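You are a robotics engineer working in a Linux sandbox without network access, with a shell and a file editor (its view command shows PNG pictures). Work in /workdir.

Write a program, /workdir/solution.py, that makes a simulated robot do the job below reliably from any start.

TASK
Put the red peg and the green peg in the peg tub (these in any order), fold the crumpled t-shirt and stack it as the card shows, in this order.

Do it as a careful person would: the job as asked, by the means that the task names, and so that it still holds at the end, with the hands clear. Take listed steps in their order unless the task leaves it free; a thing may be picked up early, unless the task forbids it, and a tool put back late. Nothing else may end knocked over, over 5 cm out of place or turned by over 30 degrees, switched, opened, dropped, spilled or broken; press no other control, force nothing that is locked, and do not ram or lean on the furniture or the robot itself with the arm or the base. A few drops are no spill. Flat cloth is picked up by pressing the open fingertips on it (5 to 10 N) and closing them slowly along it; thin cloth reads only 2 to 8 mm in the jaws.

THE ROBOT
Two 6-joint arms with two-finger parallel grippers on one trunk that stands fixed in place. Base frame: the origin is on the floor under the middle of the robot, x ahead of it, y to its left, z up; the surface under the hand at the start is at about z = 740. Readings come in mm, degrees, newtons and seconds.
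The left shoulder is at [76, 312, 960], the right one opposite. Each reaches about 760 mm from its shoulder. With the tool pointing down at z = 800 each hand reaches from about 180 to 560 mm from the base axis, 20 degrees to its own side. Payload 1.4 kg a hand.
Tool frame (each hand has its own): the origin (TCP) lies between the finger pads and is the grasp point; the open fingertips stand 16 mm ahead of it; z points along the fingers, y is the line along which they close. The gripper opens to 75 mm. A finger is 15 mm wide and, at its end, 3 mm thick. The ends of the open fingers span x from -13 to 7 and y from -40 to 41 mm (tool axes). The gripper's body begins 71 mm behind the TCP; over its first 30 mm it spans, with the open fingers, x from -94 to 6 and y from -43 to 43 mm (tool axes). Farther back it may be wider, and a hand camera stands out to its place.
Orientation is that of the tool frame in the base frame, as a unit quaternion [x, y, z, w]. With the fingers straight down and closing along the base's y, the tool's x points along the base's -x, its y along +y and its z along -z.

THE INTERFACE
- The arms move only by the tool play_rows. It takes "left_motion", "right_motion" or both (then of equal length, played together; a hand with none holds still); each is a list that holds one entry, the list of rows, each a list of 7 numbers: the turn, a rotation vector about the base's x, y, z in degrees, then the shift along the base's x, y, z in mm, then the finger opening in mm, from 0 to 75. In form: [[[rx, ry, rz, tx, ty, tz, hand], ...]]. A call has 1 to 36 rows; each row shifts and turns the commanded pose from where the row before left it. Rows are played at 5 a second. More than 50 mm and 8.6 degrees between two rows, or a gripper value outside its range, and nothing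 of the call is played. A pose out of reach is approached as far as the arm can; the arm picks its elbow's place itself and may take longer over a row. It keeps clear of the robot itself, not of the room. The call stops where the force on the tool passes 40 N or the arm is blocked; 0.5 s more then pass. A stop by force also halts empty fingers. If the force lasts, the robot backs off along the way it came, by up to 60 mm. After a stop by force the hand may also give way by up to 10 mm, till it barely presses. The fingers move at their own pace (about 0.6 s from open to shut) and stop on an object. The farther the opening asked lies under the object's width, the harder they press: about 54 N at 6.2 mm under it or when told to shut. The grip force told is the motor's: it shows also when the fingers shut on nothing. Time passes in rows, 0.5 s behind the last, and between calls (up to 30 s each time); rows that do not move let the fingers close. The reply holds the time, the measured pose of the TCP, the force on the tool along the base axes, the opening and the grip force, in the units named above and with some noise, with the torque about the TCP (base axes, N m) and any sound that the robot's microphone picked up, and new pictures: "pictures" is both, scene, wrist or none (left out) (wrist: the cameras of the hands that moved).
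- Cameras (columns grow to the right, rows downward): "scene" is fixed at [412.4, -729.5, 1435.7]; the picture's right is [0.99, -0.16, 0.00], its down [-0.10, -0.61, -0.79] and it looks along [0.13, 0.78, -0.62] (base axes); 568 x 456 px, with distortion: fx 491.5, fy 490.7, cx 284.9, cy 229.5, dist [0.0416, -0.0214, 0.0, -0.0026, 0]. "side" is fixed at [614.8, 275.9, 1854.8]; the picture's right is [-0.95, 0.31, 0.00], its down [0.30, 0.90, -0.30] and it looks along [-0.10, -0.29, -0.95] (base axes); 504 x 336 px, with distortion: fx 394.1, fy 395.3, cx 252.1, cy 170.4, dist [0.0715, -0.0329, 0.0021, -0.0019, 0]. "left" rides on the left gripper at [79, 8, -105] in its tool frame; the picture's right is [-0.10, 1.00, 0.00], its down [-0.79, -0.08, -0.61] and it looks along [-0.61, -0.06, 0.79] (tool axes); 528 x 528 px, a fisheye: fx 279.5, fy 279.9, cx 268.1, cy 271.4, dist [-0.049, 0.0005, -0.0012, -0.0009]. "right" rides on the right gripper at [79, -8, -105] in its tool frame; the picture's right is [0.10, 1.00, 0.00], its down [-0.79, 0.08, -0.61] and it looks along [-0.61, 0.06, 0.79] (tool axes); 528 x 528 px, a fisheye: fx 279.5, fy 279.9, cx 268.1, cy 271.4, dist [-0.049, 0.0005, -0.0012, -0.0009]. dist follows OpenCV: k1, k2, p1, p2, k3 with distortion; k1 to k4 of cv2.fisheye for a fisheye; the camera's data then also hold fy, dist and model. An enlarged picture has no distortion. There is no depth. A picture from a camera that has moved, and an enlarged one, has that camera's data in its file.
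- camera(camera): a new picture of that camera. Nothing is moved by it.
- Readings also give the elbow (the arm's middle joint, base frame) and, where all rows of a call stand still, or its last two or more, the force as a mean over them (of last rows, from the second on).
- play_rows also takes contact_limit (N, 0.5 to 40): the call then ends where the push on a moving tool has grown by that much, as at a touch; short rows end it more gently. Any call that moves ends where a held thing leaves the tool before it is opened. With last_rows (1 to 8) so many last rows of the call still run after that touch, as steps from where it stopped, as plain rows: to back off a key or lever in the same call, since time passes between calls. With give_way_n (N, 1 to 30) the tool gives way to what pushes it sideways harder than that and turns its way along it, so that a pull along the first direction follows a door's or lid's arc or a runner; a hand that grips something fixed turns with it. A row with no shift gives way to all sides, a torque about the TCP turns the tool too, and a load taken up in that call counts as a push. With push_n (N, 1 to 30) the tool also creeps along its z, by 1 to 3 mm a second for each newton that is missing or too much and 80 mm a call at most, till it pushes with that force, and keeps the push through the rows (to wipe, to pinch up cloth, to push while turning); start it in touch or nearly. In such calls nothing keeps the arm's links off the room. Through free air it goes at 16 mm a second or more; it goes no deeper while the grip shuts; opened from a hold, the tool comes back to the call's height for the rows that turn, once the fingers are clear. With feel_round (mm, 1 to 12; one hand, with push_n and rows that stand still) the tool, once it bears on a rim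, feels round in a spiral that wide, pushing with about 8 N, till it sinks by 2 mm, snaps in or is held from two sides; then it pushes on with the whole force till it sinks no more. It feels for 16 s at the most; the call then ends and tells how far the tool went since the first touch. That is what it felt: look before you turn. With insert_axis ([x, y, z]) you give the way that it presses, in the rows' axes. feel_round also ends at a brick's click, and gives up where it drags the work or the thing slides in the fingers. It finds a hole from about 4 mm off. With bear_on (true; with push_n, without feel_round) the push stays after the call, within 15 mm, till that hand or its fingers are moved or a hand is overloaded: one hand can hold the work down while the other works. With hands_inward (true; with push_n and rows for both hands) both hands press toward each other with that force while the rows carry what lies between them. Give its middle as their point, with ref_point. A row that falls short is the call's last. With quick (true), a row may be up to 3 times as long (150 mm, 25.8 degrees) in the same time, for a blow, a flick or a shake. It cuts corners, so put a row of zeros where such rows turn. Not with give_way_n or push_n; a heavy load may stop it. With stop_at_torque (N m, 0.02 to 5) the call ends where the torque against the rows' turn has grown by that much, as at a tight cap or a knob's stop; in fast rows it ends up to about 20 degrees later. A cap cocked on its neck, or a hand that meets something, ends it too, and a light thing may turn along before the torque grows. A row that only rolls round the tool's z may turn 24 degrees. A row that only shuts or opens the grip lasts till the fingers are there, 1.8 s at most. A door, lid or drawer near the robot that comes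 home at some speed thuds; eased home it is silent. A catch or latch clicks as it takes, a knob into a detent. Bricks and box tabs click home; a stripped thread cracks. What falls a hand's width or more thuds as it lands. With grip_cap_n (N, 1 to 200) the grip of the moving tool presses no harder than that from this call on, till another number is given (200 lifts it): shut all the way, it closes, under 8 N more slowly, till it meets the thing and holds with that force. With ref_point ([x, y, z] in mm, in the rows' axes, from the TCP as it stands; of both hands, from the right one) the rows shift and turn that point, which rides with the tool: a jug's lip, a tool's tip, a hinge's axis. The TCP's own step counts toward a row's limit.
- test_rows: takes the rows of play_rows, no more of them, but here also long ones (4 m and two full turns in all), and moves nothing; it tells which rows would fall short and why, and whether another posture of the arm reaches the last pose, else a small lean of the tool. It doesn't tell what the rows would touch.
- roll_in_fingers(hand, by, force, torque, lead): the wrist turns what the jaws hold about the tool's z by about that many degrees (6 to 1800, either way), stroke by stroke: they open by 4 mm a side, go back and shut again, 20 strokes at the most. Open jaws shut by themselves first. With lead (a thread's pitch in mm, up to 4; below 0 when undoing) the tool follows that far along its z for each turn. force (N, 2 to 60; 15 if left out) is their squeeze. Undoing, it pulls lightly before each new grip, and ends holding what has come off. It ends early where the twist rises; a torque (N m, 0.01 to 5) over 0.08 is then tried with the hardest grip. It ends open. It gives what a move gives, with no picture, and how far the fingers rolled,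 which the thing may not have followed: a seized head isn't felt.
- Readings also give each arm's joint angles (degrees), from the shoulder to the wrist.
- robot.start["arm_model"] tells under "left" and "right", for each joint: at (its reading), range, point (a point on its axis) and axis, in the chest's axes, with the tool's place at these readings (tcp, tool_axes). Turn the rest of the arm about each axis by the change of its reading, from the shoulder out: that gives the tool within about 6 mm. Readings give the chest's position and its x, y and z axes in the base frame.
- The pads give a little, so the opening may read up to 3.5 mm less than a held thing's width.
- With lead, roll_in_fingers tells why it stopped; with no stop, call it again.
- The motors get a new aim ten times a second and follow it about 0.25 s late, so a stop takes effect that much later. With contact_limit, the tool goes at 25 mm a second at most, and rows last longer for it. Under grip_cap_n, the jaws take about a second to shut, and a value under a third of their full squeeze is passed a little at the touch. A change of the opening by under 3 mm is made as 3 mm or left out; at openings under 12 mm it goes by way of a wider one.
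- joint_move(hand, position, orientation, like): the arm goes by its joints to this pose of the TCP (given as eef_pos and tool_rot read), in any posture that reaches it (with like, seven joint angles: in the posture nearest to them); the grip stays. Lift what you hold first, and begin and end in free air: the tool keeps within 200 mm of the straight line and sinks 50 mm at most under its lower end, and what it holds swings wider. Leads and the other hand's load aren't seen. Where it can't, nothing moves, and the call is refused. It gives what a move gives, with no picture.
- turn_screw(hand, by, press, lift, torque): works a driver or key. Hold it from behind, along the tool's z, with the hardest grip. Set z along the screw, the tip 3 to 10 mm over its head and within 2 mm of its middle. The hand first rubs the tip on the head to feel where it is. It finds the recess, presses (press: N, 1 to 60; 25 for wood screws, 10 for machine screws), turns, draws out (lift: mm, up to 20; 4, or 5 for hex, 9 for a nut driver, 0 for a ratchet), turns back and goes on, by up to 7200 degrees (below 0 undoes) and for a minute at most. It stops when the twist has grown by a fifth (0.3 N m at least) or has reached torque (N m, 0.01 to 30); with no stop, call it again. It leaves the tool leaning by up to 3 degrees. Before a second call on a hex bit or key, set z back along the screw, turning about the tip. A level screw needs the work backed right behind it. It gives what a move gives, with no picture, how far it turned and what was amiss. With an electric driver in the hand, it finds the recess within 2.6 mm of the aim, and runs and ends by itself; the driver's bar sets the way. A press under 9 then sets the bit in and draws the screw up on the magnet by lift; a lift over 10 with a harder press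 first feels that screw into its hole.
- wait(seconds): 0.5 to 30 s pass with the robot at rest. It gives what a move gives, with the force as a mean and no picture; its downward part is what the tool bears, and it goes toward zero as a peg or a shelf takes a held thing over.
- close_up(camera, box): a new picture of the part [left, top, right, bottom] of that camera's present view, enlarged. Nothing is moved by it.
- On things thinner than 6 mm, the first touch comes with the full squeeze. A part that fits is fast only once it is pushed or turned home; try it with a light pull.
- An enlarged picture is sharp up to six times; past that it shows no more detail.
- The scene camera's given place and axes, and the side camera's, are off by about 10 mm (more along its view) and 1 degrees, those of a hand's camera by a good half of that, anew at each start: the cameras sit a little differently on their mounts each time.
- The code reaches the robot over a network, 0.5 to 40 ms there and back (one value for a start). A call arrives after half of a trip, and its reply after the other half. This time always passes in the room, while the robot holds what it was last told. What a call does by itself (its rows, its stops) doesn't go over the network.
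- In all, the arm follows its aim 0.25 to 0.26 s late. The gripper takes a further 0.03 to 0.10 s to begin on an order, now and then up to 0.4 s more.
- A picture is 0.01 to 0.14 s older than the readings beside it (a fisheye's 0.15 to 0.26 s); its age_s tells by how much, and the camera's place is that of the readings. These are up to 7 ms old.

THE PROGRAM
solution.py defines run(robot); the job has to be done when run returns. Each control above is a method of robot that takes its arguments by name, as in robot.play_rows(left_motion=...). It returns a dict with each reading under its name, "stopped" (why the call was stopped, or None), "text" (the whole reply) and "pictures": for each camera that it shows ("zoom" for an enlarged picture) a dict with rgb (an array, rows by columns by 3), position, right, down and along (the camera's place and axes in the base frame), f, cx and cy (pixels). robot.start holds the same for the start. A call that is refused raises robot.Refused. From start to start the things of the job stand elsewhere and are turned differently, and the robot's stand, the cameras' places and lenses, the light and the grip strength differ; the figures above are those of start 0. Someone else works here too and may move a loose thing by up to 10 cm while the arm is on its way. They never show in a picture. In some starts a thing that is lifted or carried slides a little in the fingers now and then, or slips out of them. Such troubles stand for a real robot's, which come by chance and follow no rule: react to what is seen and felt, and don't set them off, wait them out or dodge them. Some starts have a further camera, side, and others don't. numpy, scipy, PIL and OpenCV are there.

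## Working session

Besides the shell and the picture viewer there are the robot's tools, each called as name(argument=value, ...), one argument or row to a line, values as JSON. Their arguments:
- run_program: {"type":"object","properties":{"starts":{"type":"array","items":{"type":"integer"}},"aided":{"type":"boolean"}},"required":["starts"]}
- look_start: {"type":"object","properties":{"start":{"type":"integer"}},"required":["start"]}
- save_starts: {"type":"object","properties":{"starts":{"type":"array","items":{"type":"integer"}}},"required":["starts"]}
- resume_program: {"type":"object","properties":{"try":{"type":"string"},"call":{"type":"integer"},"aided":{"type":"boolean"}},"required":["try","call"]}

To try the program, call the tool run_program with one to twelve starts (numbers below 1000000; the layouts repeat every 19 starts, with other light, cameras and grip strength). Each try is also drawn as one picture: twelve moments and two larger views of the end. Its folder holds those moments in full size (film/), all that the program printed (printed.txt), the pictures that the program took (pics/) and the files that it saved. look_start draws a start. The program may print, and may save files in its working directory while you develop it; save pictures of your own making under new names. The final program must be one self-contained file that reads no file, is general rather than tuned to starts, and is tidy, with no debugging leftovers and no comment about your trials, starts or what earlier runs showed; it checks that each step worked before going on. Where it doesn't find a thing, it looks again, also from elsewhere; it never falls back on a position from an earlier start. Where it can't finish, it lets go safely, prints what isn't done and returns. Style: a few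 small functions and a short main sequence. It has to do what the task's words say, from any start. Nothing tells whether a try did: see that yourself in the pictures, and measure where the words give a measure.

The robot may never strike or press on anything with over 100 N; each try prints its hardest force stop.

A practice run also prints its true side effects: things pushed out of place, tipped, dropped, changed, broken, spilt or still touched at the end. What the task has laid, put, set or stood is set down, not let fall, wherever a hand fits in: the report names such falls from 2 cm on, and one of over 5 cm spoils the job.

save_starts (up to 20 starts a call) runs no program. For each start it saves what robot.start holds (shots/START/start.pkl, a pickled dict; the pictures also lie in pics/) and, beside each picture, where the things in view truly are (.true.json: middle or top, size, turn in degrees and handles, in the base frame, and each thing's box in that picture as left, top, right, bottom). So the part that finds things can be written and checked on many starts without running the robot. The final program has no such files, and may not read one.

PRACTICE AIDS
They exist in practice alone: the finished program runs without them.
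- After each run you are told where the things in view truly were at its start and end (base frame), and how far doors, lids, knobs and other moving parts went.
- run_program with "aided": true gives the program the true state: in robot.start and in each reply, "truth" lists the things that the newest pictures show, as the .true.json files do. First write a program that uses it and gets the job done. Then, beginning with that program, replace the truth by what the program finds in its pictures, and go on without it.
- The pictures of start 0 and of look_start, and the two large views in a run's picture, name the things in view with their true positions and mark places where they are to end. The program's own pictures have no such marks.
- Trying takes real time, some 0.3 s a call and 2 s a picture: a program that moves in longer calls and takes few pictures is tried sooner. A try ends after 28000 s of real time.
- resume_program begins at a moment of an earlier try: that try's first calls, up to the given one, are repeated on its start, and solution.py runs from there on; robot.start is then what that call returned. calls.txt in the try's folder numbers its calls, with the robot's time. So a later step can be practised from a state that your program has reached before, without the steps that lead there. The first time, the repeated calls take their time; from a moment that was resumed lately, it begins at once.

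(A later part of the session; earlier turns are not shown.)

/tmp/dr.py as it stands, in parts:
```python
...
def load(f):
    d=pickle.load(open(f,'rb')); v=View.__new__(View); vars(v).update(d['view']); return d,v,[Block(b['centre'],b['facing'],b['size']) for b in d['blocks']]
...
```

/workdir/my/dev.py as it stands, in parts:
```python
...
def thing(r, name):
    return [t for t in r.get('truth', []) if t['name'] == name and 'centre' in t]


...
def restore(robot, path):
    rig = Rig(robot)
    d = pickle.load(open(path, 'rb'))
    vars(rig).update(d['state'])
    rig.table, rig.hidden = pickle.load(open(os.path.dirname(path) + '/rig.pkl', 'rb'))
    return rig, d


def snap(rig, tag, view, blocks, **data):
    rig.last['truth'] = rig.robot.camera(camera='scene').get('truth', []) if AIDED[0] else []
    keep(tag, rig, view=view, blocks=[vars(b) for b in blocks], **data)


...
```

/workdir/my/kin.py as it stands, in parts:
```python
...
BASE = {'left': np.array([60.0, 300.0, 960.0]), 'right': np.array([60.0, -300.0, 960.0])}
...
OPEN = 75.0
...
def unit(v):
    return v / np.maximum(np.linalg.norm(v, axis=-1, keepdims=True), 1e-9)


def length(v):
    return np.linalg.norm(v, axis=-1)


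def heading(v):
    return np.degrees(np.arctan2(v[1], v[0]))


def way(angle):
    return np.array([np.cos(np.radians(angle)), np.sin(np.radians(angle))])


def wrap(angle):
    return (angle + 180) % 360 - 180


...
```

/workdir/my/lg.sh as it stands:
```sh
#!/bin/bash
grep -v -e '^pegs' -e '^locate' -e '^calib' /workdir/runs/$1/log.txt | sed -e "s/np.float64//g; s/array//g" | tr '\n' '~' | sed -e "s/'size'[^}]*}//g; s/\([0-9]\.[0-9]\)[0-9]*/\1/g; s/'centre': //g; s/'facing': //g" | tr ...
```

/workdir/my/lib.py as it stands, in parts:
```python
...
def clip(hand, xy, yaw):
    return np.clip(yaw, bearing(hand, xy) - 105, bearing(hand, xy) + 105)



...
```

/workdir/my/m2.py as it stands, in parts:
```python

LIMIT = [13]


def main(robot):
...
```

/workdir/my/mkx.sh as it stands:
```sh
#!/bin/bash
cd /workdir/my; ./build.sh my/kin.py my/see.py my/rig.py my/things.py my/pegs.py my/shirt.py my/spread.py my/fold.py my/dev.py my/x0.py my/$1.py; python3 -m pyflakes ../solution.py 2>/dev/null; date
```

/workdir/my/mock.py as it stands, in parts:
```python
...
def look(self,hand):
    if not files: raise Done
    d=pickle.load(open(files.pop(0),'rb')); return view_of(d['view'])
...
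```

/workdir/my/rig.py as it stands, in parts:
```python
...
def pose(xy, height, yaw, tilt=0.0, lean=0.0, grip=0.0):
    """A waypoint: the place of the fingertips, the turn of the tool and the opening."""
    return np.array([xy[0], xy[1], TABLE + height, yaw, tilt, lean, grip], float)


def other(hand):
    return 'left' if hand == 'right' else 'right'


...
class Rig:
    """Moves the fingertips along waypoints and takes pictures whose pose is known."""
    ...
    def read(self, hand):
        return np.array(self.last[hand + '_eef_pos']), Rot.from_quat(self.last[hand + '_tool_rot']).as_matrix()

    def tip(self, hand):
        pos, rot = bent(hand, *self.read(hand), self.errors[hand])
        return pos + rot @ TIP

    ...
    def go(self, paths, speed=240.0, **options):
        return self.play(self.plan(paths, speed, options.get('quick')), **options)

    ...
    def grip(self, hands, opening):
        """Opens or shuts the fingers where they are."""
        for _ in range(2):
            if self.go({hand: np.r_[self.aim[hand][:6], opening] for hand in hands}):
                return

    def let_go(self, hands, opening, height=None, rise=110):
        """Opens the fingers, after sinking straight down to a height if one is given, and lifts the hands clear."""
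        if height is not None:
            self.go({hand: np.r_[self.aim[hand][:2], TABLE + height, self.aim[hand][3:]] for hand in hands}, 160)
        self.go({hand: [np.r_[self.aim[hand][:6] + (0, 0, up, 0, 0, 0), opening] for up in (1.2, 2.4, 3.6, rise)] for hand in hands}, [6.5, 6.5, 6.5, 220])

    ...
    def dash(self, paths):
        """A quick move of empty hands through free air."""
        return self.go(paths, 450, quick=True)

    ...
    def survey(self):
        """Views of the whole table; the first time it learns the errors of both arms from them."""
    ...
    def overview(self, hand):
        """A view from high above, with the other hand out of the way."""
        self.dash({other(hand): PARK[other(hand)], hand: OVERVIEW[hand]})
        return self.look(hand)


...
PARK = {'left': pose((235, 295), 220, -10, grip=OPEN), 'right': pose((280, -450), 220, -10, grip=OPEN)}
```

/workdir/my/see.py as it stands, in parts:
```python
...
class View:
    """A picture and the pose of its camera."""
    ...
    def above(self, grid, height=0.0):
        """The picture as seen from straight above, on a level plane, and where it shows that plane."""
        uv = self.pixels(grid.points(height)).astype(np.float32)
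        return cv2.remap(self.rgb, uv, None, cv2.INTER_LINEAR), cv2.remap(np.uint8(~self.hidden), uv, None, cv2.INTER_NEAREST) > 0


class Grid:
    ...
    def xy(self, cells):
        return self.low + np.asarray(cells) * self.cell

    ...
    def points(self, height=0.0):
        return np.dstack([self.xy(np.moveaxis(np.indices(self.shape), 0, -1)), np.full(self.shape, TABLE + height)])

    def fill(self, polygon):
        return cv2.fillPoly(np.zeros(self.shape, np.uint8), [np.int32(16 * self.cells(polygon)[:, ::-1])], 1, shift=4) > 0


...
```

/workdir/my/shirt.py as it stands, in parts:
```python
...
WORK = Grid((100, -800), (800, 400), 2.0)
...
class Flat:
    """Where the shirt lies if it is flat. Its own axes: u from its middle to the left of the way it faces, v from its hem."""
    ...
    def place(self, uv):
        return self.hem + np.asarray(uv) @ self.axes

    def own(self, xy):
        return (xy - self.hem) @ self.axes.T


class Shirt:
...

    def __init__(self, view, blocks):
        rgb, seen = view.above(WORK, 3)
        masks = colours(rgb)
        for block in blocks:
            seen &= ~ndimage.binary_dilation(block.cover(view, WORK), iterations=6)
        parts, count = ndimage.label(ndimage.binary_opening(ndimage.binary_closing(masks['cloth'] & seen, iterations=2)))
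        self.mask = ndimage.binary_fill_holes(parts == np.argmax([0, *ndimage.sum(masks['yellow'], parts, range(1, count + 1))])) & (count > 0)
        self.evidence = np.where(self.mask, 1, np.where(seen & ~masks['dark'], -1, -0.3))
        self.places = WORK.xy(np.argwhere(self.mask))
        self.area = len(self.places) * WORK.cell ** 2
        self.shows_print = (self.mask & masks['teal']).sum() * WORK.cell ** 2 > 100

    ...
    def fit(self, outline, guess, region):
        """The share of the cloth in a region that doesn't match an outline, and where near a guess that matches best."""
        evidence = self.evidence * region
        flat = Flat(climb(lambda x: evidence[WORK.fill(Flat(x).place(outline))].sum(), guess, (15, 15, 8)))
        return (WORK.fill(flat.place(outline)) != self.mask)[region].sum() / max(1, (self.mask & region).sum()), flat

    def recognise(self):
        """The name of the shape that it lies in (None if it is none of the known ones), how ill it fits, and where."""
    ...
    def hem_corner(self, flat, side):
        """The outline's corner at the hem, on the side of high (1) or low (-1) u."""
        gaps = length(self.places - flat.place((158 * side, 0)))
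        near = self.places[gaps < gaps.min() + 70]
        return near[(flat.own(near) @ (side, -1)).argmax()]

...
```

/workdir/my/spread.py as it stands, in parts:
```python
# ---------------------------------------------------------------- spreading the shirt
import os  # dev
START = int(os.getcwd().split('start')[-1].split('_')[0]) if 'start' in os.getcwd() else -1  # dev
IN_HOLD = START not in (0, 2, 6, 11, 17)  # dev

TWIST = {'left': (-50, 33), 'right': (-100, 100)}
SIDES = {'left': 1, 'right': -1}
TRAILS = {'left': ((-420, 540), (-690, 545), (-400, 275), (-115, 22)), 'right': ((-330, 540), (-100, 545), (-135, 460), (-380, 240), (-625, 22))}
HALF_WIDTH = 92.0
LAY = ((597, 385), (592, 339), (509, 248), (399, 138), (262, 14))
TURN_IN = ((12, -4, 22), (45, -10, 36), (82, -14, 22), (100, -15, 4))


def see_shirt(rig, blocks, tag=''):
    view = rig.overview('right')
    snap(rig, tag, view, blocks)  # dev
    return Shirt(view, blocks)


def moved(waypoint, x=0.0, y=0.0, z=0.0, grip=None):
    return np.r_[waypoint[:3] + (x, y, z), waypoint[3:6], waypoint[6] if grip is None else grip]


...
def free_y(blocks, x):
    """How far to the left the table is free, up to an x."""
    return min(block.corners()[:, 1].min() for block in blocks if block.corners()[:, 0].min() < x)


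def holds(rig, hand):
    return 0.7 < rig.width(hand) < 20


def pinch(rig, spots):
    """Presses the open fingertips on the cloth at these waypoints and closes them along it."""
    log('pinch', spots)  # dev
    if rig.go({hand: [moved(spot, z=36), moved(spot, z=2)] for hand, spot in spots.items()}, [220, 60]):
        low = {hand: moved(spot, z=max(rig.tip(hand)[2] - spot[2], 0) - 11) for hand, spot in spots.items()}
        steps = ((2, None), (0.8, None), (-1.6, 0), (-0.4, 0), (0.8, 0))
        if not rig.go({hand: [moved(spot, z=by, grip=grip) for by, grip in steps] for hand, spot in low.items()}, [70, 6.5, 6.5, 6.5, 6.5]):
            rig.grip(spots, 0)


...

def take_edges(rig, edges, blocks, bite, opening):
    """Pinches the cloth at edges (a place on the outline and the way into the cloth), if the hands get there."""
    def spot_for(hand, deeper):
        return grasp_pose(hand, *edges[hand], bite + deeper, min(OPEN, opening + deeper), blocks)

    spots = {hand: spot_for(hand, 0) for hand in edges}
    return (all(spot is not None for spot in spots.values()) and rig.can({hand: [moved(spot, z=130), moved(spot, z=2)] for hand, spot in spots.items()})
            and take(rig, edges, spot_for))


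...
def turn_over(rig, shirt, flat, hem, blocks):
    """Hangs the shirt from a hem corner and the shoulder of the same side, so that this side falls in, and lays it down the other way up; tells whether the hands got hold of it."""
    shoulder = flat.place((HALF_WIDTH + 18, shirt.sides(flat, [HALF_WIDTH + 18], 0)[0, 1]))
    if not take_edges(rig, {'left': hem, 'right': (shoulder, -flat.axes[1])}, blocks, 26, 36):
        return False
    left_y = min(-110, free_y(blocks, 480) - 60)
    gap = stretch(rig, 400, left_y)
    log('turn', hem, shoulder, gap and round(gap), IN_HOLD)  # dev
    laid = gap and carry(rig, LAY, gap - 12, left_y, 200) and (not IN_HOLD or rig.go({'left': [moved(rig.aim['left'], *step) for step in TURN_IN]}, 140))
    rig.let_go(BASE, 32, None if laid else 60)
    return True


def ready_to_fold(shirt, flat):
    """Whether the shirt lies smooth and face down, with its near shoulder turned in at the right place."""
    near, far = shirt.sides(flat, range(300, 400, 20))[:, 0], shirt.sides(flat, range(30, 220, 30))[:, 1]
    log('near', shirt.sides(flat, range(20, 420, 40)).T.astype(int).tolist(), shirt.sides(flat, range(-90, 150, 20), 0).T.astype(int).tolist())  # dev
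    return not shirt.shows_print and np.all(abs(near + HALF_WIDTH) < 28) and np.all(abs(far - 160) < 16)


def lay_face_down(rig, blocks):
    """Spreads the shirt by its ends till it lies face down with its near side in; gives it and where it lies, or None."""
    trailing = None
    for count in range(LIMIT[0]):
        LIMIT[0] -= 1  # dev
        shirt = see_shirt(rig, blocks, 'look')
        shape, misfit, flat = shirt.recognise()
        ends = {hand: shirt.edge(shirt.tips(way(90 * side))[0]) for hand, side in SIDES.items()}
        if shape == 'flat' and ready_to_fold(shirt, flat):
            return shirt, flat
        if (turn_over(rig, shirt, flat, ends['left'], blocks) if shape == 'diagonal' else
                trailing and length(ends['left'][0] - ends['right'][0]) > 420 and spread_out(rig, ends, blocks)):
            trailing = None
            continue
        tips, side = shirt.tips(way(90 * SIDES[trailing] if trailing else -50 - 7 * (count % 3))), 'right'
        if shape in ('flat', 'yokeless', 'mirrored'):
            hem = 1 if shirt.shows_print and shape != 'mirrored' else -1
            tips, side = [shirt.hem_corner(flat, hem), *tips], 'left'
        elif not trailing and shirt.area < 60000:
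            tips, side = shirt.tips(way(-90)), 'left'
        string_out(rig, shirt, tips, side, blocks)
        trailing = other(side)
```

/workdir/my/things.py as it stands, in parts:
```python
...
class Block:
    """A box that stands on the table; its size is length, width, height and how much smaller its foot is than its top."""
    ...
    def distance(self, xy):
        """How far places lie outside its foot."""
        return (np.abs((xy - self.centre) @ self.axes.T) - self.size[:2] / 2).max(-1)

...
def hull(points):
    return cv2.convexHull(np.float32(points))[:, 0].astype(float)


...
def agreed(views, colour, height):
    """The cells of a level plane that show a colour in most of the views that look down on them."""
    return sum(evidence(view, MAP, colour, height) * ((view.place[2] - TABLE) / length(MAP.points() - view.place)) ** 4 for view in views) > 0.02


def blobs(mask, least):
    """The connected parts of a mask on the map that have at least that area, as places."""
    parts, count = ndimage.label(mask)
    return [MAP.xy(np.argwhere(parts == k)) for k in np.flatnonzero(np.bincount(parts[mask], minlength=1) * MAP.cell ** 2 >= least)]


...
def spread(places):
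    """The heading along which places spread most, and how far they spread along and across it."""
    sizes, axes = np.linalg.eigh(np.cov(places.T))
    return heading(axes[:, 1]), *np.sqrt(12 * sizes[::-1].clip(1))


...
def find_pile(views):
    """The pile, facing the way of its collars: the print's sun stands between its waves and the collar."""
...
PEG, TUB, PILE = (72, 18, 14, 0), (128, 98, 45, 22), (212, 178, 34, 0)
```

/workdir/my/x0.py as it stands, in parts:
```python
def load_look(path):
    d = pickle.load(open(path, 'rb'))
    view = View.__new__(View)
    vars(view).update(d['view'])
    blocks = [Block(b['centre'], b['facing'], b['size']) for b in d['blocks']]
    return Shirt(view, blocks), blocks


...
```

```bash
cd /workdir; cat > /tmp/pl.py <<'E'
import sys,glob,pickle,json
exec(''.join(open(f'/workdir/my/{n}.py').read() for n in ('kin','see','rig','things')))
def log(*a): pass
np.set_printoptions(suppress=True,precision=0)
def view_of(d):
    if isinstance(d,View): return d
    v=View.__new__(View); vars(v).update(d); return v
for s in range(19):
    t=json.load(open(glob.glob(f'/workdir/shots/{s}/pics/*scene.true.json')[0])); t=t if isinstance(t,list) else t.get('things',t)
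    P=sorted([x for x in t if x['name'].startswith('folded')],key=lambda x:-x['centre'][2])
    d=pickle.load(open(glob.glob(f'/workdir/runs/01[56]_start{s}/survey.pkl')[0],'rb')); views=[view_of(v) for v in d['views']]
    p=find_pile(views)
    if not P or not p: print(s,P and P[0]['centre'],p); continue
    top=Block(P[0]['centre'][:2],P[0]['yaw']+90,PILE)
    suns,waves=(blobs(agreed(views,c,42),1200) for c in ('red','teal'))
    sun=min((b.mean(0) for b in suns),key=lambda c:length(c-top.centre)); wave=min((b for b in waves),key=lambda c:length(c.mean(0)-top.centre))
    o=lambda q:(q-top.centre)@top.axes.T
    print(s,top.centre,top.facing,'lower',len(P)>1 and (o(np.array(P[1]['centre'][:2])),P[1]['yaw']-P[0]['yaw']),'fit',o(p.centre),round(wrap(p.facing-top.facing),1),'sun',o(sun),'wave',o(wave.mean(0)),round(wrap(2*(spread(wave)[0]-90-top.facing))/2,1))
E
python3 /tmp/pl.py
```

```text
0 [338. 155.] -1.0 lower (array([ 10., -10.]), -2.0) fit [-1. -3.] 2.7 sun [-29.   2.] wave [-81.  -0.] 1.2
1 [289. 263.] 9.0 lower (array([14., -1.]), -2.0) fit [-6. -4.] 2.2 sun [-34.  -3.] wave [-87.  -5.] 2.3
2 [280. 123.] 3.0 lower (array([13., -6.]), -3.0) fit [-6.  0.] -2.9 sun [-30.   6.] wave [-79.   1.] 2.6
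3 [336. 130.] 3.0 lower (array([13., -6.]), -2.0) fit [-4. -2.] 1.3 sun [-32.   3.] wave [-83.   2.] 1.5
4 [330. 106.] -1.0 lower (array([ 10., -10.]), -3.0) fit [-3. -0.] -0.6 sun [-30.   7.] wave [-83.   6.] 0.4
5 [283.  70.] 5.0 lower (array([13., -5.]), -3.0) fit [-0.  2.] -1.9 sun [-30.   4.] wave [-83.   1.] 0.8
6 [287. 130.] 1.0 lower (array([11., -7.]), -2.0) fit [-6.  4.] -3.1 sun [-38.  20.] wave [-91.  15.] -0.4
7 [339. 109.] 4.0 lower (array([13., -6.]), -3.0) fit [-3. -0.] -0.7 sun [-31.   6.] wave [-83.   5.] -0.0
8 [285. 207.] -5.0 lower (array([ 11., -12.]), -2.0) fit [-2. -0.] 0.7 sun [-31.   3.] wave [-85.   2.] 1.1
9 [127.0, 297.0, 771.0] None
10 [336.  64.] 0.0 lower (array([11., -9.]), -2.0) fit [-5. -6.] 1.3 sun [-31.   4.] wave [-84.   1.] 1.1
11 [338.  93.] 9.0 lower (array([14., -3.]), -3.0) fit [ 2. -1.] -0.0 sun [-26.   4.] wave [-80.  -2.] 0.0
12 [330.  93.] 4.0 lower (array([14., -6.]), -2.0) fit [-2. -4.] 1.2 sun [-30.   4.] wave [-83.  -2.] 0.4
13 [278. 148.] 1.0 lower (array([11., -8.]), -3.0) fit [-5.  2.] 1.2 sun [-30.   5.] wave [-84.   4.] 1.3
14 [336. 216.] 1.0 lower (array([11., -8.]), -2.0) fit [ 0. -3.] 0.8 sun [-29.   1.] wave [-82.  -1.] 1.3
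15 [295. 176.] -8.0 lower (array([ 11., -14.]), -3.0) fit [-0.  4.] -0.8 sun [-29.   7.] wave [-83.   5.] 0.6
16 [335. 381.] 3.0 lower (array([13., -7.]), -2.0) fit [-2. -2.] 0.9 sun [-33.  -2.] wave [-85.  -4.] 1.1
17 [313. 180.] 2.0 lower (array([11., -7.]), -3.0) fit [ 0. -0.] 1.4 sun [-29.   4.] wave [-82.   4.] 0.8
18 [337. 170.] -1.0 lower (array([10., -9.]), -2.0) fit [-3. -2.] 0.3 sun [-32.   3.] wave [-85.   1.] 0.5
```

```bash
cd /workdir; cp my/fold.py my/old/fold_037.py; cp my/spread.py my/old/spread_037.py; cp my/shirt.py my/old/shirt_037.py
python3 - <<'E'
import re
p='/workdir/my/spread.py'; s=open(p).read()
s=s.replace("""import os  # dev
START = int(os.getcwd().split('start')[-1].split('_')[0]) if 'start' in os.getcwd() else -1  # dev
IN_HOLD = START not in (0, 2, 6, 11, 17)  # dev
""","")
s=s.replace("""def see_shirt(rig, blocks, tag=''):
    view = rig.overview('right')
    snap(rig, tag, view, blocks)  # dev
    return Shirt(view, blocks)
""","""def see_shirt(rig, blocks, height=3):
    view = rig.overview('right')
    snap(rig, None, view, blocks)  # dev
    return Shirt(view, blocks, height)
""")
a=s.index("def pinch("); b=s.index("def take_edges(")
s=s[:a]+'''def pinch(rig, spots, press):
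    """Presses the open fingertips on the cloth at these waypoints and closes them along it; an arm that reaches far is soft, and presses deeper."""
    log('pinch', spots)  # dev
    if rig.go({hand: [moved(spot, z=36), moved(spot, z=2)] for hand, spot in spots.items()}, [220, 60]):
        depth = {hand: np.clip(press * (length(spot[:2] - BASE[hand][:2]) / 470) ** 2, 11, 22) for hand, spot in spots.items()}
        low = {hand: moved(spot, z=max(rig.tip(hand)[2] - spot[2], 0) - depth[hand]) for hand, spot in spots.items()}
        steps = ((2, None), (0.8, None), (-1.6, 0), (-0.4, 0), (0.8, 0))
        if not rig.go({hand: [moved(spot, z=by, grip=grip) for by, grip in steps] for hand, spot in low.items()}, [70, 6.5, 6.5, 6.5, 6.5]):
            rig.grip(spots, 0)


def take(rig, hands, spot_for, hover=130):
    """Pinches the cloth with each hand, biting and pressing deeper where one came up empty; spot_for gives the waypoints."""
    if not rig.dash({hand: moved(spot_for(hand, 0), z=hover) for hand in hands}):
        return False
    empty = hands
    for deeper in (0, 12, 24):
        spots = {hand: spot_for(hand, deeper) for hand in empty}
        if any(spot is None for spot in spots.values()):
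            break
        if deeper:
            rig.let_go(empty, 40, rise=36)
        pinch(rig, spots, 11 + deeper / 2)
        if not (empty := [hand for hand in hands if not holds(rig, hand)]):
            return True
    rig.let_go(hands, 40, rise=hover - 20)
    return False


'''+s[b:]
s=s.replace("gap and round(gap), IN_HOLD)","gap and round(gap))")
s=s.replace("(not IN_HOLD or rig.go({'left': [moved(rig.aim['left'], *step) for step in TURN_IN]}, 140))","rig.go({'left': [moved(rig.aim['left'], *step) for step in TURN_IN]}, 140)")
s=s.replace("""    for count in range(LIMIT[0]):
        LIMIT[0] -= 1  # dev
        shirt = see_shirt(rig, blocks, 'look')
""","""    for count in itertools.count():
        if rig.last['time_s'] > PATIENCE:
            return None
        shirt = see_shirt(rig, blocks)
""")
s=s.replace("if shape == 'flat' and ready_to_fold(shirt, flat):","if shape == 'flat' and misfit < 0.033 and ready_to_fold(shirt, flat):")
s=s.replace("HALF_WIDTH = 92.0\n","HALF_WIDTH = 92.0\nPATIENCE = 700.0\n")
open(p,'w').write(s)
p='/workdir/my/shirt.py'; s=open(p).read()
s=s.replace("""    def __init__(self, view, blocks):
        rgb, seen = view.above(WORK, 3)""","""    def __init__(self, view, blocks, height=3):
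        rgb, seen = view.above(WORK, height)""")
open(p,'w').write(s)
p='/workdir/my/dev.py'; s=open(p).read()
s=s.replace("""def snap(rig, tag, view, blocks, **data):
""","""def snap(rig, tag, view, blocks, **data):
    import sys
    tag = tag or {'lay_face_down': 'look', 'fold_sides': 'strip', 'trim': 'strip', 'see_packet': 'packet'}.get(sys._getframe(2).f_code.co_name, 'other')
""").replace("\nLIMIT = [13]\n","")
open(p,'w').write(s)
E
cat > my/fold.py <<'E'


# ---------------------------------------------------------------- folding and stacking

AT_HEM = {'left': (-115, 12, 0), 'right': (-68, -6, 0)}
HEM_UP = {'left': (-120, 18, 10), 'right': (-68, -6, 0)}
AT_FOLD = {'left': (48, 8, -6), 'right': (110, 24, 0)}
RAISED = {'left': (35, 0, -16), 'right': (105, 35, 0)}
TURNING = {'left': (-10, 10, -12), 'right': (92, 28, -6)}
TURNED = {'left': (-32, 14, -6), 'right': (70, 30, -8)}
ABREAST = {'left': (-50, 16, 0), 'right': (55, 33, -10)}
BACKWARD = {'left': (-58, 8, -24), 'right': (55, 2, 28)}
OVER_THE_FOLD = ((0, 0.96), (0.7, 0.55), (1, 0.12))
FOLDED = np.array([(-96, 110), (96, 110), (96, 320), (-96, 320)])
STACKED = (229, 189, 52, 0)
VARIANT = ['tug']  # dev


def flip(rig, hand, edge, end, blocks, tug=(0, 0)):
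    """Turns a flap over, so that a place on its edge comes to lie at end; a tug on the way down draws the rest of it in."""
    if take_edges(rig, {hand: (edge, unit(end - edge))}, blocks, 22, 30):
        spot, radius = rig.aim[hand], length(end - edge) / 2
        rig.go({hand: [pose(spot[:2] + share * (end - spot[:2]) + pull * np.array(tug), max(18, height * radius), spot[3], (1 - share) * spot[4])
                       for share, height, pull in ((0.12, 0.42, 0), (0.5, 0.85, 0.4), (0.85, 0.55, 1), (1, 0, 0))]}, 150)
        rig.let_go([hand], 30)


def fold_sides(rig, shirt, flat, blocks):
    """Turns the far side in by its sleeve, and then the hem's corners that haven't followed; gives the strip if its sides are straight."""
    near, reach = np.median(shirt.sides(flat, range(300, 400, 20))[:, 0]), shirt.sides(flat, [325])[0, 1]
    folds = {'left': near, 'right': np.clip(near + 2 * HALF_WIDTH - 2, 80, 104)}
    log('far', folds, round(reach))  # dev
    end = flat.place((2 * folds['right'] + 10 - reach, 340))
    if VARIANT[0] == 'hem':  # dev
        u, v = flat.own(shirt.hem_corner(flat, 1))  # dev
        flip(rig, 'right', flat.place((u, v + 15)), flat.place((2 * folds['right'] - u, 25)), blocks)  # dev
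        shirt = see_shirt(rig, blocks)  # dev
        reach = shirt.sides(flat, [320])[0, 1]  # dev
    flip(rig, 'right', flat.place((reach, 325)), end, blocks, (VARIANT[0] == 'tug') * 25 * flat.axes[1])
    shirt = see_shirt(rig, blocks)
    for hand in ('right', 'left'):
        side = -SIDES[hand]
        u, v = flat.own(shirt.hem_corner(flat, side))
        log('strip', shirt.sides(flat, range(20, 420, 40)).T.astype(int).tolist(), hand, round(u), round(v))  # dev
        if side * (u - folds[hand]) > 14:
            rig.dash({other(hand): PARK[other(hand)]})
            flip(rig, hand, flat.place((u, v + 15)), flat.place((2 * folds[hand] - 10 * side - u, 10)), blocks)
            shirt = see_shirt(rig, blocks)
    log('strip', shirt.sides(flat, range(20, 420, 40)).T.astype(int).tolist())  # dev
    sides = shirt.sides(flat, range(40, 390, 20))
    return shirt if np.all(abs(sides - np.median(sides, 0)) < 24) and np.all(abs(np.diff(sides) - 2 * HALF_WIDTH) < 26) else None


def take_corners(rig, shirt, flat, turns, opening):
    """Takes all layers at the two corners of the folded shirt's end away from the collar, the near one with the left hand."""
    def spot_for(hand, deeper):
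        side, inset = -SIDES[hand], opening / 4 + deeper / 2.5
        v = shirt.sides(flat, middle + side * np.array([15, 35, 55]), 0)[:, 0].max()
        u = shirt.sides(flat, [v + 20])[0, int(side > 0)]
        return pose(flat.place((u - side * (inset - 1), v + inset)), 0, *turns[hand], grip=min(OPEN, opening + deeper))

    middle = flat.own(shirt.places)[:, 0].mean()
    rig.dash({'left': moved(spot_for('left', 0), -10, 100, 130), 'right': moved(spot_for('right', 0), 40, 0, 150)})
    return take(rig, BASE, spot_for, 80)


def fold_in_half(rig, strip, flat, blocks):
    """Lifts the hem, draws the strip along by it till its collar is in reach of both hands, looks where that is and lays the hem on the shoulders."""
    if not take_corners(rig, strip, flat, AT_HEM, 36):
        return False
    held = {hand: flat.own(rig.tip(hand)[:2]) for hand in BASE}
    outline, middle = flat.own(hull(strip.places)), np.mean(list(held.values()), 0)
    drawn = np.array([415, min(62, free_y(blocks, 490) + 97)]) - flat.place(middle)
    laid = rig.go({hand: [pose(flat.place(uv) + share * drawn, height, *HEM_UP[hand]) for share, height in ((0.1, 50), (1, 170))] for hand, uv in held.items()}, 140)
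    if laid:
        view = rig.look('right')
        snap(rig, 'drawn', view, blocks)  # dev
        beyond = WORK.points()[..., 1] < rig.tip('right')[1] - 210
        misfit, now = Shirt(view, blocks).fit(outline, flat.x + np.r_[drawn - 65 * flat.axes[1], 0], beyond)
        shift = strip.sides(flat, range(300, 400, 20)).mean() - middle[0]
        crease = (outline[:, 1].max() - 36) / 2
        log('half', held, drawn, flat.x, now.x, '%.3f' % misfit, round(shift), round(crease))  # dev
        laid = rig.go({hand: [pose(now.place((u + shift, crease + along * (crease - v))), height * crease, *HEM_UP[hand]) for along, height in OVER_THE_FOLD]
                       for hand, (u, v) in held.items()}, 140)
    rig.let_go(BASE, 34, None if laid else 60, 55)
    rig.dash({'left': PARK['left']})
    return laid


def see_packet(rig, blocks):
    """The folded shirt and where it lies, if it is square and of the pile's width."""
    shirt = see_shirt(rig, blocks, 12)
    misfit, flat = shirt.fit(FOLDED, np.r_[shirt.places.mean(0), -95], shirt.mask | True)
    width = np.median(np.diff(shirt.sides(flat, range(130, 290, 20))))
    log('packet', flat.x, '%.3f' % misfit, round(width), shirt.sides(flat, range(120, 320, 30)).T.astype(int).tolist(), shirt.sides(flat, range(-75, 76, 30), 0).T.astype(int).tolist())  # dev
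    return (shirt, flat) if misfit < 0.2 and abs(width - STACKED[1]) < 28 else None


def see_pile(rig, pile):
    rig.dash({'left': pose(pile.centre + (25, 0), 300, 0, grip=OPEN), 'right': PARK['right']})
    view = rig.look('left')
    snap(rig, 'pile', view, [pile])  # dev
    return view


def stack(rig, shirt, flat, pile):
    """Drags the folded shirt by the corners of its fold onto the pile and rolls it over there; its far end stays down, which keeps the flaps shut."""
    if not take_corners(rig, shirt, flat, AT_FOLD, 44):
        return False
    left, right = rig.tip('left')[:2], rig.tip('right')[:2]
    start, across = (left + right) / 2, pile.facing + 90 - np.clip(wrap(heading(left - right) - flat.facing + 90), -6, 6)
    over = lambda ahead, aside=0: pile.centre + (ahead, aside - flat.own(start)[0]) @ pile.axes
    log('stack', start, flat.own(left), flat.own(right), pile.centre, pile.facing, across)  # dev
    steps = [(start + (0, 5), 80, 180, AT_FOLD), (start + (-10, 50), 145, 180, RAISED), (over(25, -70), 155, 172, RAISED),
             (over(65, 5), 160, across + 55, TURNING), (over(140, 16), 170, across + 20, TURNED), (over(215), 180, across, ABREAST),
             (over(120), 200, across, ABREAST), (over(-10), 180, across, ABREAST), (over(-65), 115, across, BACKWARD), (over(-92), 60, across, BACKWARD)]
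    laid = rig.go({hand: [pose(np.maximum(middle + side * length(left - right) / 2 * way(angle), (185, -np.inf)), height, *turns[hand])
                          for middle, height, angle, turns in steps] for hand, side in SIDES.items()}, 180)
    laid = laid and all(holds(rig, hand) for hand in BASE)
    rig.let_go(BASE, 34, None if laid else 80)
    return laid


def overhang(view, pile):
    """How far the cloth on the pile sticks out beyond it."""
    places = max(blobs(agreed([view], 'cloth', STACKED[2]), 20000), key=len, default=None)
    if places is not None:  # dev
        log('over', np.percentile((places - pile.centre) @ pile.axes.T, (0.2, 99.8), 0).T.round().tolist())  # dev
    return np.inf if places is None else np.percentile(Block(pile.centre + 5 * pile.axes[0], pile.facing, STACKED).distance(places), 99.8)
E
cat > my/x3.py <<'E'

SOURCE = {8: 'k05', 11: 'k05', 17: 'k05', 4: 'k07', 3: 'k05', 12: 'k05', 1: 'k05'}


def main(robot):
    path = '/workdir/runs/037_start%d/%s_look.pkl' % (START, SOURCE[START])
    rig, d = restore(robot, path)
    shirt, blocks = load_look(path)
    shape, misfit, flat = shirt.recognise()
    VARIANT[0] = WHICH
    strip = fold_sides(rig, shirt, flat, blocks)
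    if ALL and strip and fold_in_half(rig, strip, flat, blocks):
        pile = find_pile([see_pile(rig, blocks[0])])
        log('pile', vars(blocks[0]), pile and vars(pile))
        packet = see_packet(rig, blocks)
        log('stacked', packet and stack(rig, *packet, pile))
        log('overhang', overhang(see_pile(rig, pile), pile))
        log(thing(rig.last, 'yellow t-shirt'))


WHICH, ALL = 'tug', True
E
my/mkx.sh x3; cat > /tmp/e3.py <<'E'
class Fake(Shirt):
    def __init__(s,poly,blocks=None,height=0):
        s.mask=WORK.fill(poly); s.evidence=np.where(s.mask,1,-1); s.places=WORK.xy(np.argwhere(s.mask)); s.area=len(s.places)*4; s.shows_print=False
Shirt=Fake; Rig.look=lambda s,h: POLY[0]; POLY=[None]; snap=lambda *a,**k:0
for px,py,pf in ((336,64,0),(283,70,5),(278,148,1),(285,207,-5),(336,216,1),(289,263,9),(295,176,-8),(335,381,3)):
    log('case',px,py,pf)
    pile=Block((px,py),pf,PILE); blocks=[pile]
    f2=Flat(np.r_[375,-75,-95])
    POLY[0]=f2.place(np.array([(97,210),(94,418),(53,428),(-53,428),(-94,418),(-97,210)]))
    see_pile(rig,pile)
    stack(rig,*see_packet(rig,blocks),pile); rig.dash(PARK)
E
python3 my/mock.py "$(cat /tmp/e3.py)"; grep 'case\|SLACK\|GAP\|packet' /tmp/mock_start16/log.txt | sed 's/.*f0 / /' | cut -c1-420
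```

```text
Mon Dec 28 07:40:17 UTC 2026
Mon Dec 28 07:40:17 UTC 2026
case 336 64 0
packet [ 365.9 -175.4  -94.9] 0.034 193 [[-96, -96, -95, -96, -95, -95, -94], [98, 97, 95, 96, 94, 95, 93]] [[109, 108, 108, 108, 109, 108], [322, 326, 327, 327, 328, 323]]
case 283 70 5
packet [ 365.9 -175.4  -94.9] 0.034 193 [[-96, -96, -95, -96, -95, -95, -94], [98, 97, 95, 96, 94, 95, 93]] [[109, 108, 108, 108, 109, 108], [322, 326, 327, 327, 328, 323]]
case 278 148 1
packet [ 365.9 -175.4  -94.9] 0.034 193 [[-96, -96, -95, -96, -95, -95, -94], [98, 97, 95, 96, 94, 95, 93]] [[109, 108, 108, 108, 109, 108], [322, 326, 327, 327, 328, 323]]
case 285 207 -5
packet [ 365.9 -175.4  -94.9] 0.034 193 [[-96, -96, -95, -96, -95, -95, -94], [98, 97, 95, 96, 94, 95, 93]] [[109, 108, 108, 108, 109, 108], [322, 326, 327, 327, 328, 323]]
case 336 216 1
packet [ 365.9 -175.4  -94.9] 0.034 193 [[-96, -96, -95, -96, -95, -95, -94], [98, 97, 95, 96, 94, 95, 93]] [[109, 108, 108, 108, 109, 108], [322, 326, 327, 327, 328, 323]]
case 289 263 9
packet [ 365.9 -175.4  -94.9] 0.034 193 [[-96, -96, -95, -96, -95, -95, -94], [98, 97, 95, 96, 94, 95, 93]] [[109, 108, 108, 108, 109, 108], [322, 326, 327, 327, 328, 323]]
case 295 176 -8
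packet [ 365.9 -175.4  -94.9] 0.034 193 [[-96, -96, -95, -96, -95, -95, -94], [98, 97, 95, 96, 94, 95, 93]] [[109, 108, 108, 108, 109, 108], [322, 326, 327, 327, 328, 323]]
case 335 381 3
packet [ 365.9 -175.4  -94.9] 0.034 193 [[-96, -96, -95, -96, -95, -95, -94], [98, 97, 95, 96, 94, 95, 93]] [[109, 108, 108, 108, 109, 108], [322, 326, 327, 327, 328, 323]]
```

resume_program(
  try="037_start8",
  call=105,
  aided=true,
)

```text
start 8: the program ran to its end; ended at 190 s after 21 calls; force stops 0; side effects: none; picture: runs/040_start8/film.png
truly, at the start (base frame, mm): red peg middle [514.0, 354.0, 747.0], turned -82.0 degrees; peg tub top [655.0, 145.0, 744.0], turned -97.0 degrees; green peg middle [534.0, 137.0, 747.0], turned -96.0 degrees; yellow t-shirt middle [383.0, -155.0, 768.0], its own corners (two of the hem, then the upper outer ends) [[352.0, -201.0, 741.0], [315.0, -92.0, 742.0], [309.0, -97.0, 742.0], [424.0, -187.0, 741.0]], the middle of its top edge [449.0, -118.0, 745.0], 19% lying open; folded yellow t-shirt middle [285.0, 207.0, 771.0], turned -95.0 degrees; folded yellow t-shirt middle [295.0, 194.0, 750.0], turned -97.0 degrees
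truly, at the end (base frame, mm): red peg middle [657.0, 162.0, 751.0], turned -49.0 degrees; peg tub top [655.0, 145.0, 744.0], turned -97.0 degrees; green peg middle [657.0, 129.0, 751.0], turned -51.0 degrees; yellow t-shirt middle [368.0, -332.0, 749.0], its own corners (two of the hem, then the upper outer ends) [[377.0, -127.0, 749.0], [426.0, -121.0, 750.0], [337.0, -422.0, 763.0], [401.0, -422.0, 750.0]], the middle of its top edge [370.0, -523.0, 742.0], 47% lying open; folded yellow t-shirt middle [285.0, 207.0, 771.0], turned -95.0 degrees; folded yellow t-shirt middle [295.0, 194.0, 750.0], turned -97.0 degrees
```

resume_program(
  try="037_start12",
  call=105,
  aided=true,
)

```text
start 12: the program ran to its end; ended at 246 s after 60 calls; force stops 0; side effects: green peg was let fall 3 cm into its place; picture: runs/041_start12/film.png
truly, at the start (base frame, mm): red peg middle [578.0, 63.0, 747.0], turned 88.0 degrees; peg tub top [690.0, 37.0, 744.0], turned -78.0 degrees; green peg middle [407.0, -87.0, 747.0], turned -104.0 degrees; yellow t-shirt middle [485.0, -233.0, 768.0], its own corners (two of the hem, then the upper outer ends) [[442.0, -269.0, 741.0], [435.0, -154.0, 742.0], [428.0, -157.0, 742.0], [516.0, -274.0, 741.0]], the middle of its top edge [558.0, -213.0, 745.0], 19% lying open; folded yellow t-shirt middle [330.0, 93.0, 771.0], turned -86.0 degrees; folded yellow t-shirt middle [344.0, 88.0, 750.0], turned -88.0 degrees
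truly, at the end (base frame, mm): red peg middle [691.0, 43.0, 751.0], turned 148.0 degrees; peg tub top [688.0, 36.0, 744.0], turned -77.0 degrees; green peg middle [697.0, 11.0, 751.0], turned -28.0 degrees; yellow t-shirt middle [264.0, 80.0, 785.0], its own corners (two of the hem, then the upper outer ends) [[369.0, 177.0, 798.0], [377.0, 20.0, 792.0], [319.0, 82.0, 787.0], [264.0, 49.0, 801.0]], the middle of its top edge [359.0, 39.0, 798.0], 29% lying open; folded yellow t-shirt middle [330.0, 93.0, 771.0], turned -86.0 degrees; folded yellow t-shirt middle [344.0, 88.0, 750.0], turned -88.0 degrees
```

```bash
ls /workdir/runs | tail -4
```

```text
038_start3
039_start3
040_start8
041_start12
```

```bash
cd /workdir; my/lg.sh 040_start8 260 | grep '^strip\|^far\|^##\|^fit'; echo; my/lg.sh 041_start12 300 | grep -v '^can' | cut -c1-260| sed -n '1,200p' | grep -v '^  \[' ; my/lg.sh 041_start12 260 | tail -22 | grep '^  \['; H=12 G="(150,-580),(600,240)" python3 my/show.py 1.6 4 'runs/040_start8/k*.pkl' 'runs/041_start12/k*.pkl'
```

```text
fit flat [ 374.5 -326.2  -98. ] 0.0 False 116304.0
far {'left': (-98.2), 'right': (83.7)} 217
## 1 strip t=177.4 open 0.5 top 773.0 [[380, -131, 749], [541, -181, 744], [336, -424, 762], [401, -422, 750], [370, -523, 742]]
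strip [[-90, -95, -99, -104, -102, -102, -101, -95, -92, -81], [53, 144, 126, 105, 86, 73, 74, 70, 71, 75]] right 146 49
## 2 strip t=189.3 open 0.4 top 772.0 [[377, -127, 749], [426, -121, 750], [337, -422, 763], [401, -422, 750], [370, -523, 742]]
strip [[-92, -97, -99, -104, -102, -102, -101, -95, -92, -81], [77, 76, 76, 72, 73, 75, 76, 70, 71, 75]] left -87 1
strip [[-92, -97, -99, -104, -102, -102, -101, -95, -92, -81], [77, 76, 76, 72, 73, 75, 76, 70, 71, 75]]

fit flat [ 356.4 -313.1  -96.4] 0.0 False 112036.0
far {'left': (-97.5), 'right': (84.4)} 244
pinch {'right': ([ 579.3, -449.3,  740. ,   94. ,    0. ,    0. ,   30. ])}
## 1 strip t=178.7 open 0.5 top 777.0 [[364, -125, 755], [520, -172, 747], [278, -440, 767], [370, -398, 745], [329, -509, 742]]
strip [[-68, -80, -86, -90, -95, -96, -98, -99, -99, -98], [114, 149, 121, 97, 88, 86, 85, 87, 86, 85]] right 146 46
pinch {'right': ([ 512.1, -173.6,  740. ,   55.6,    0. ,    0. ,   30. ])}
pinch {'right': ([ 506.8, -170.9,  740. ,   56.1,    0. ,    0. ,   42. ])}
## 2 strip t=195.1 open 0.5 top 775.0 [[360, -119, 756], [393, -113, 757], [280, -437, 767], [371, -396, 746], [330, -509, 742]]
strip [[-72, -84, -88, -91, -95, -96, -98, -97, -99, -96], [84, 85, 87, 88, 88, 86, 87, 87, 88, 86]] left -65 0
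strip [[-72, -84, -88, -91, -95, -96, -98, -97, -99, -96], [84, 85, 87, 88, 88, 86, 87, 87, 88, 86]]
pinch {'left': ([ 317.2,  -95.8,  740. , -115. ,   12. ,    0. ,   36. ]), 'right': ([ 455.7, -110.3,  740. ,  -68. ,   -6. ,    0. ,   36. ])}
## 3 drawn t=205.3 open 0.4 top 915.0 [[396, 45, 908], [421, 49, 912], [328, -190, 766], [416, -148, 746], [382, -263, 742]]
half {'left': ([-57.8,   8.7]), 'right': ([77.4,  2.9])} [ 25.3 168.4] [ 356.4 -313.1  -96.4] [390.2 -72.2 -91.9] 0.0 -15 201
## 4 pile t=214.9 open 0.2 top 780.0 [[365, -270, 743], [385, -276, 744], [328, -203, 758], [414, -152, 745], [383, -266, 742]]
pile {([327.9,  88.3]), (4.8),  {([327.2,  88.5]), (6.3), 
## 5 packet t=218.2 open 0.2 top 780.0 [[365, -270, 743], [385, -276, 744], [328, -203, 758], [414, -152, 745], [383, -266, 742]]
packet [ 381.3 -178.8  -94.2] 0.0 194 [[-98, -100, -100, -98, -93, -87, -83], [98, 96, 94, 94, 94, 97, 94]] [[117, 115, 114, 114, 114, 114], [305, 317, 317, 325, 329, 317]]
pinch {'left': ([298.4, -83.2, 740. ,  48. ,   8. ,  -6. ,  44. ]), 'right': ([476.4, -96.1, 740. , 110. ,  24. ,   0. ,  44. ])}
pinch {'right': ([ 471.3, -100.5,  740. ,  110. ,   24. ,    0. ,   56. ])}
pinch {'right': ([ 466.1, -104.9,  740. ,  110. ,   24. ,    0. ,   68. ])}
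stack [ 384.1 -100. ] [-80.3 138.6] [ 74.2 133.8] [327.2  88.5] 6.3 94.5
stacked True
## 6 pile t=245.6 open 0.2 top 814.0 [[369, 177, 798], [377, 20, 792], [319, 82, 787], [264, 49, 801], [359, 39, 798]]
over [[-134.0, 101.0], [-107.0, 112.0]]
overhang 24.6
[{'name': 'yellow t-shirt', [264.0, 80.0, 785.0], 'corners': [[353.0, 198.0, 761.0], [180.0, 174.0, 782.0], [185.0, -2.0, 772.0], [374.0, -8.0, 776.0]], 'top_z': 814.0, 'own_corners': [[369.0, 177.0, 798.0], [377.0, 20.0, 792.0], [319.0, 82.0, 787.0], [264.0, 
  [220.8|883] l [297 -86 824] e[-1 -3  3  0  0  0] F[-2  4  0] w44.1 f0 r [477 -96 819] e[ 0 -1 -1  0  0  0] F[-4 -1  0] w44.3 f0
  [222.1|896] l [299 -90 751] e[ 1 -7  9 -1  0  0] F[0 0 3] w44.1 f0 r [479 -94 750] e[2 1 8 0 0 0] F[-1  0  2] w44.3 f0
  [223.9|924] l [307 -97 752] e[  8 -13  11  -3  -2   0] F[ 0 -2  2] w5.2 f57 r [478 -95 742] e[1 0 2 0 0 0] F[-1  0  0] w0.0 f44
  [225.2|944] r [474 -97 771] e[-3 -1 -5  0  0  0] F[-3  0 -3] w40.0 f0
  [226.5|965] r [475 -97 746] e[ 3  3  4  0 -1  0] F[ 0 -1  3] w56.0 f0
  [228.2|992] r [469 -98 744] e[-2  2 13  0  1 -1] F[-3  0  5] w0.0 f44
  [229.6|1013] r [467 -98 761] e[-4  3 -6  0  1  0] F[-1  0 -3] w40.0 f0
  [230.9|1032] r [ 469 -101  748] e[2 4 6 1 0 0] F[2 1 1] w68.0 f0
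  [232.6|1066] r [ 461 -103  745] e[-5  1 18  0  1 -1] F[-1  0  7] w3.6 f57
  [240.4|1191] l [247 160 830] e- F[1 0 2] w4.7 f57 r [259   7 829] e- F[3 1 1] w3.4 f57
  [241.1|1203] l [233 159 804] e[ 4  1  4  0 -1  1] F[-2  0  4] w4.7 f56 r [248   5 803] e[ 6  0  3  1 -1  0] F[-1 -1  3] w3.4 f57
  [242.8|1228] l [228 159 906] e[-1  1 -4  0  0  0] F[-1  2 -2] w33.7 f0 r [241   4 905] e[-1  0 -5 -1  0  0] F[-3 -5 -1] w34.4 f0
  [244.6|1239] l [ 350   89 1037] e[-2  1 -3  0  0  0] F[-5  4 -5] w74.7 f0 r [ 281 -450  959] e[ 0  0 -1  0  0  0] F[-5  4 -3] w75.0 f0
```

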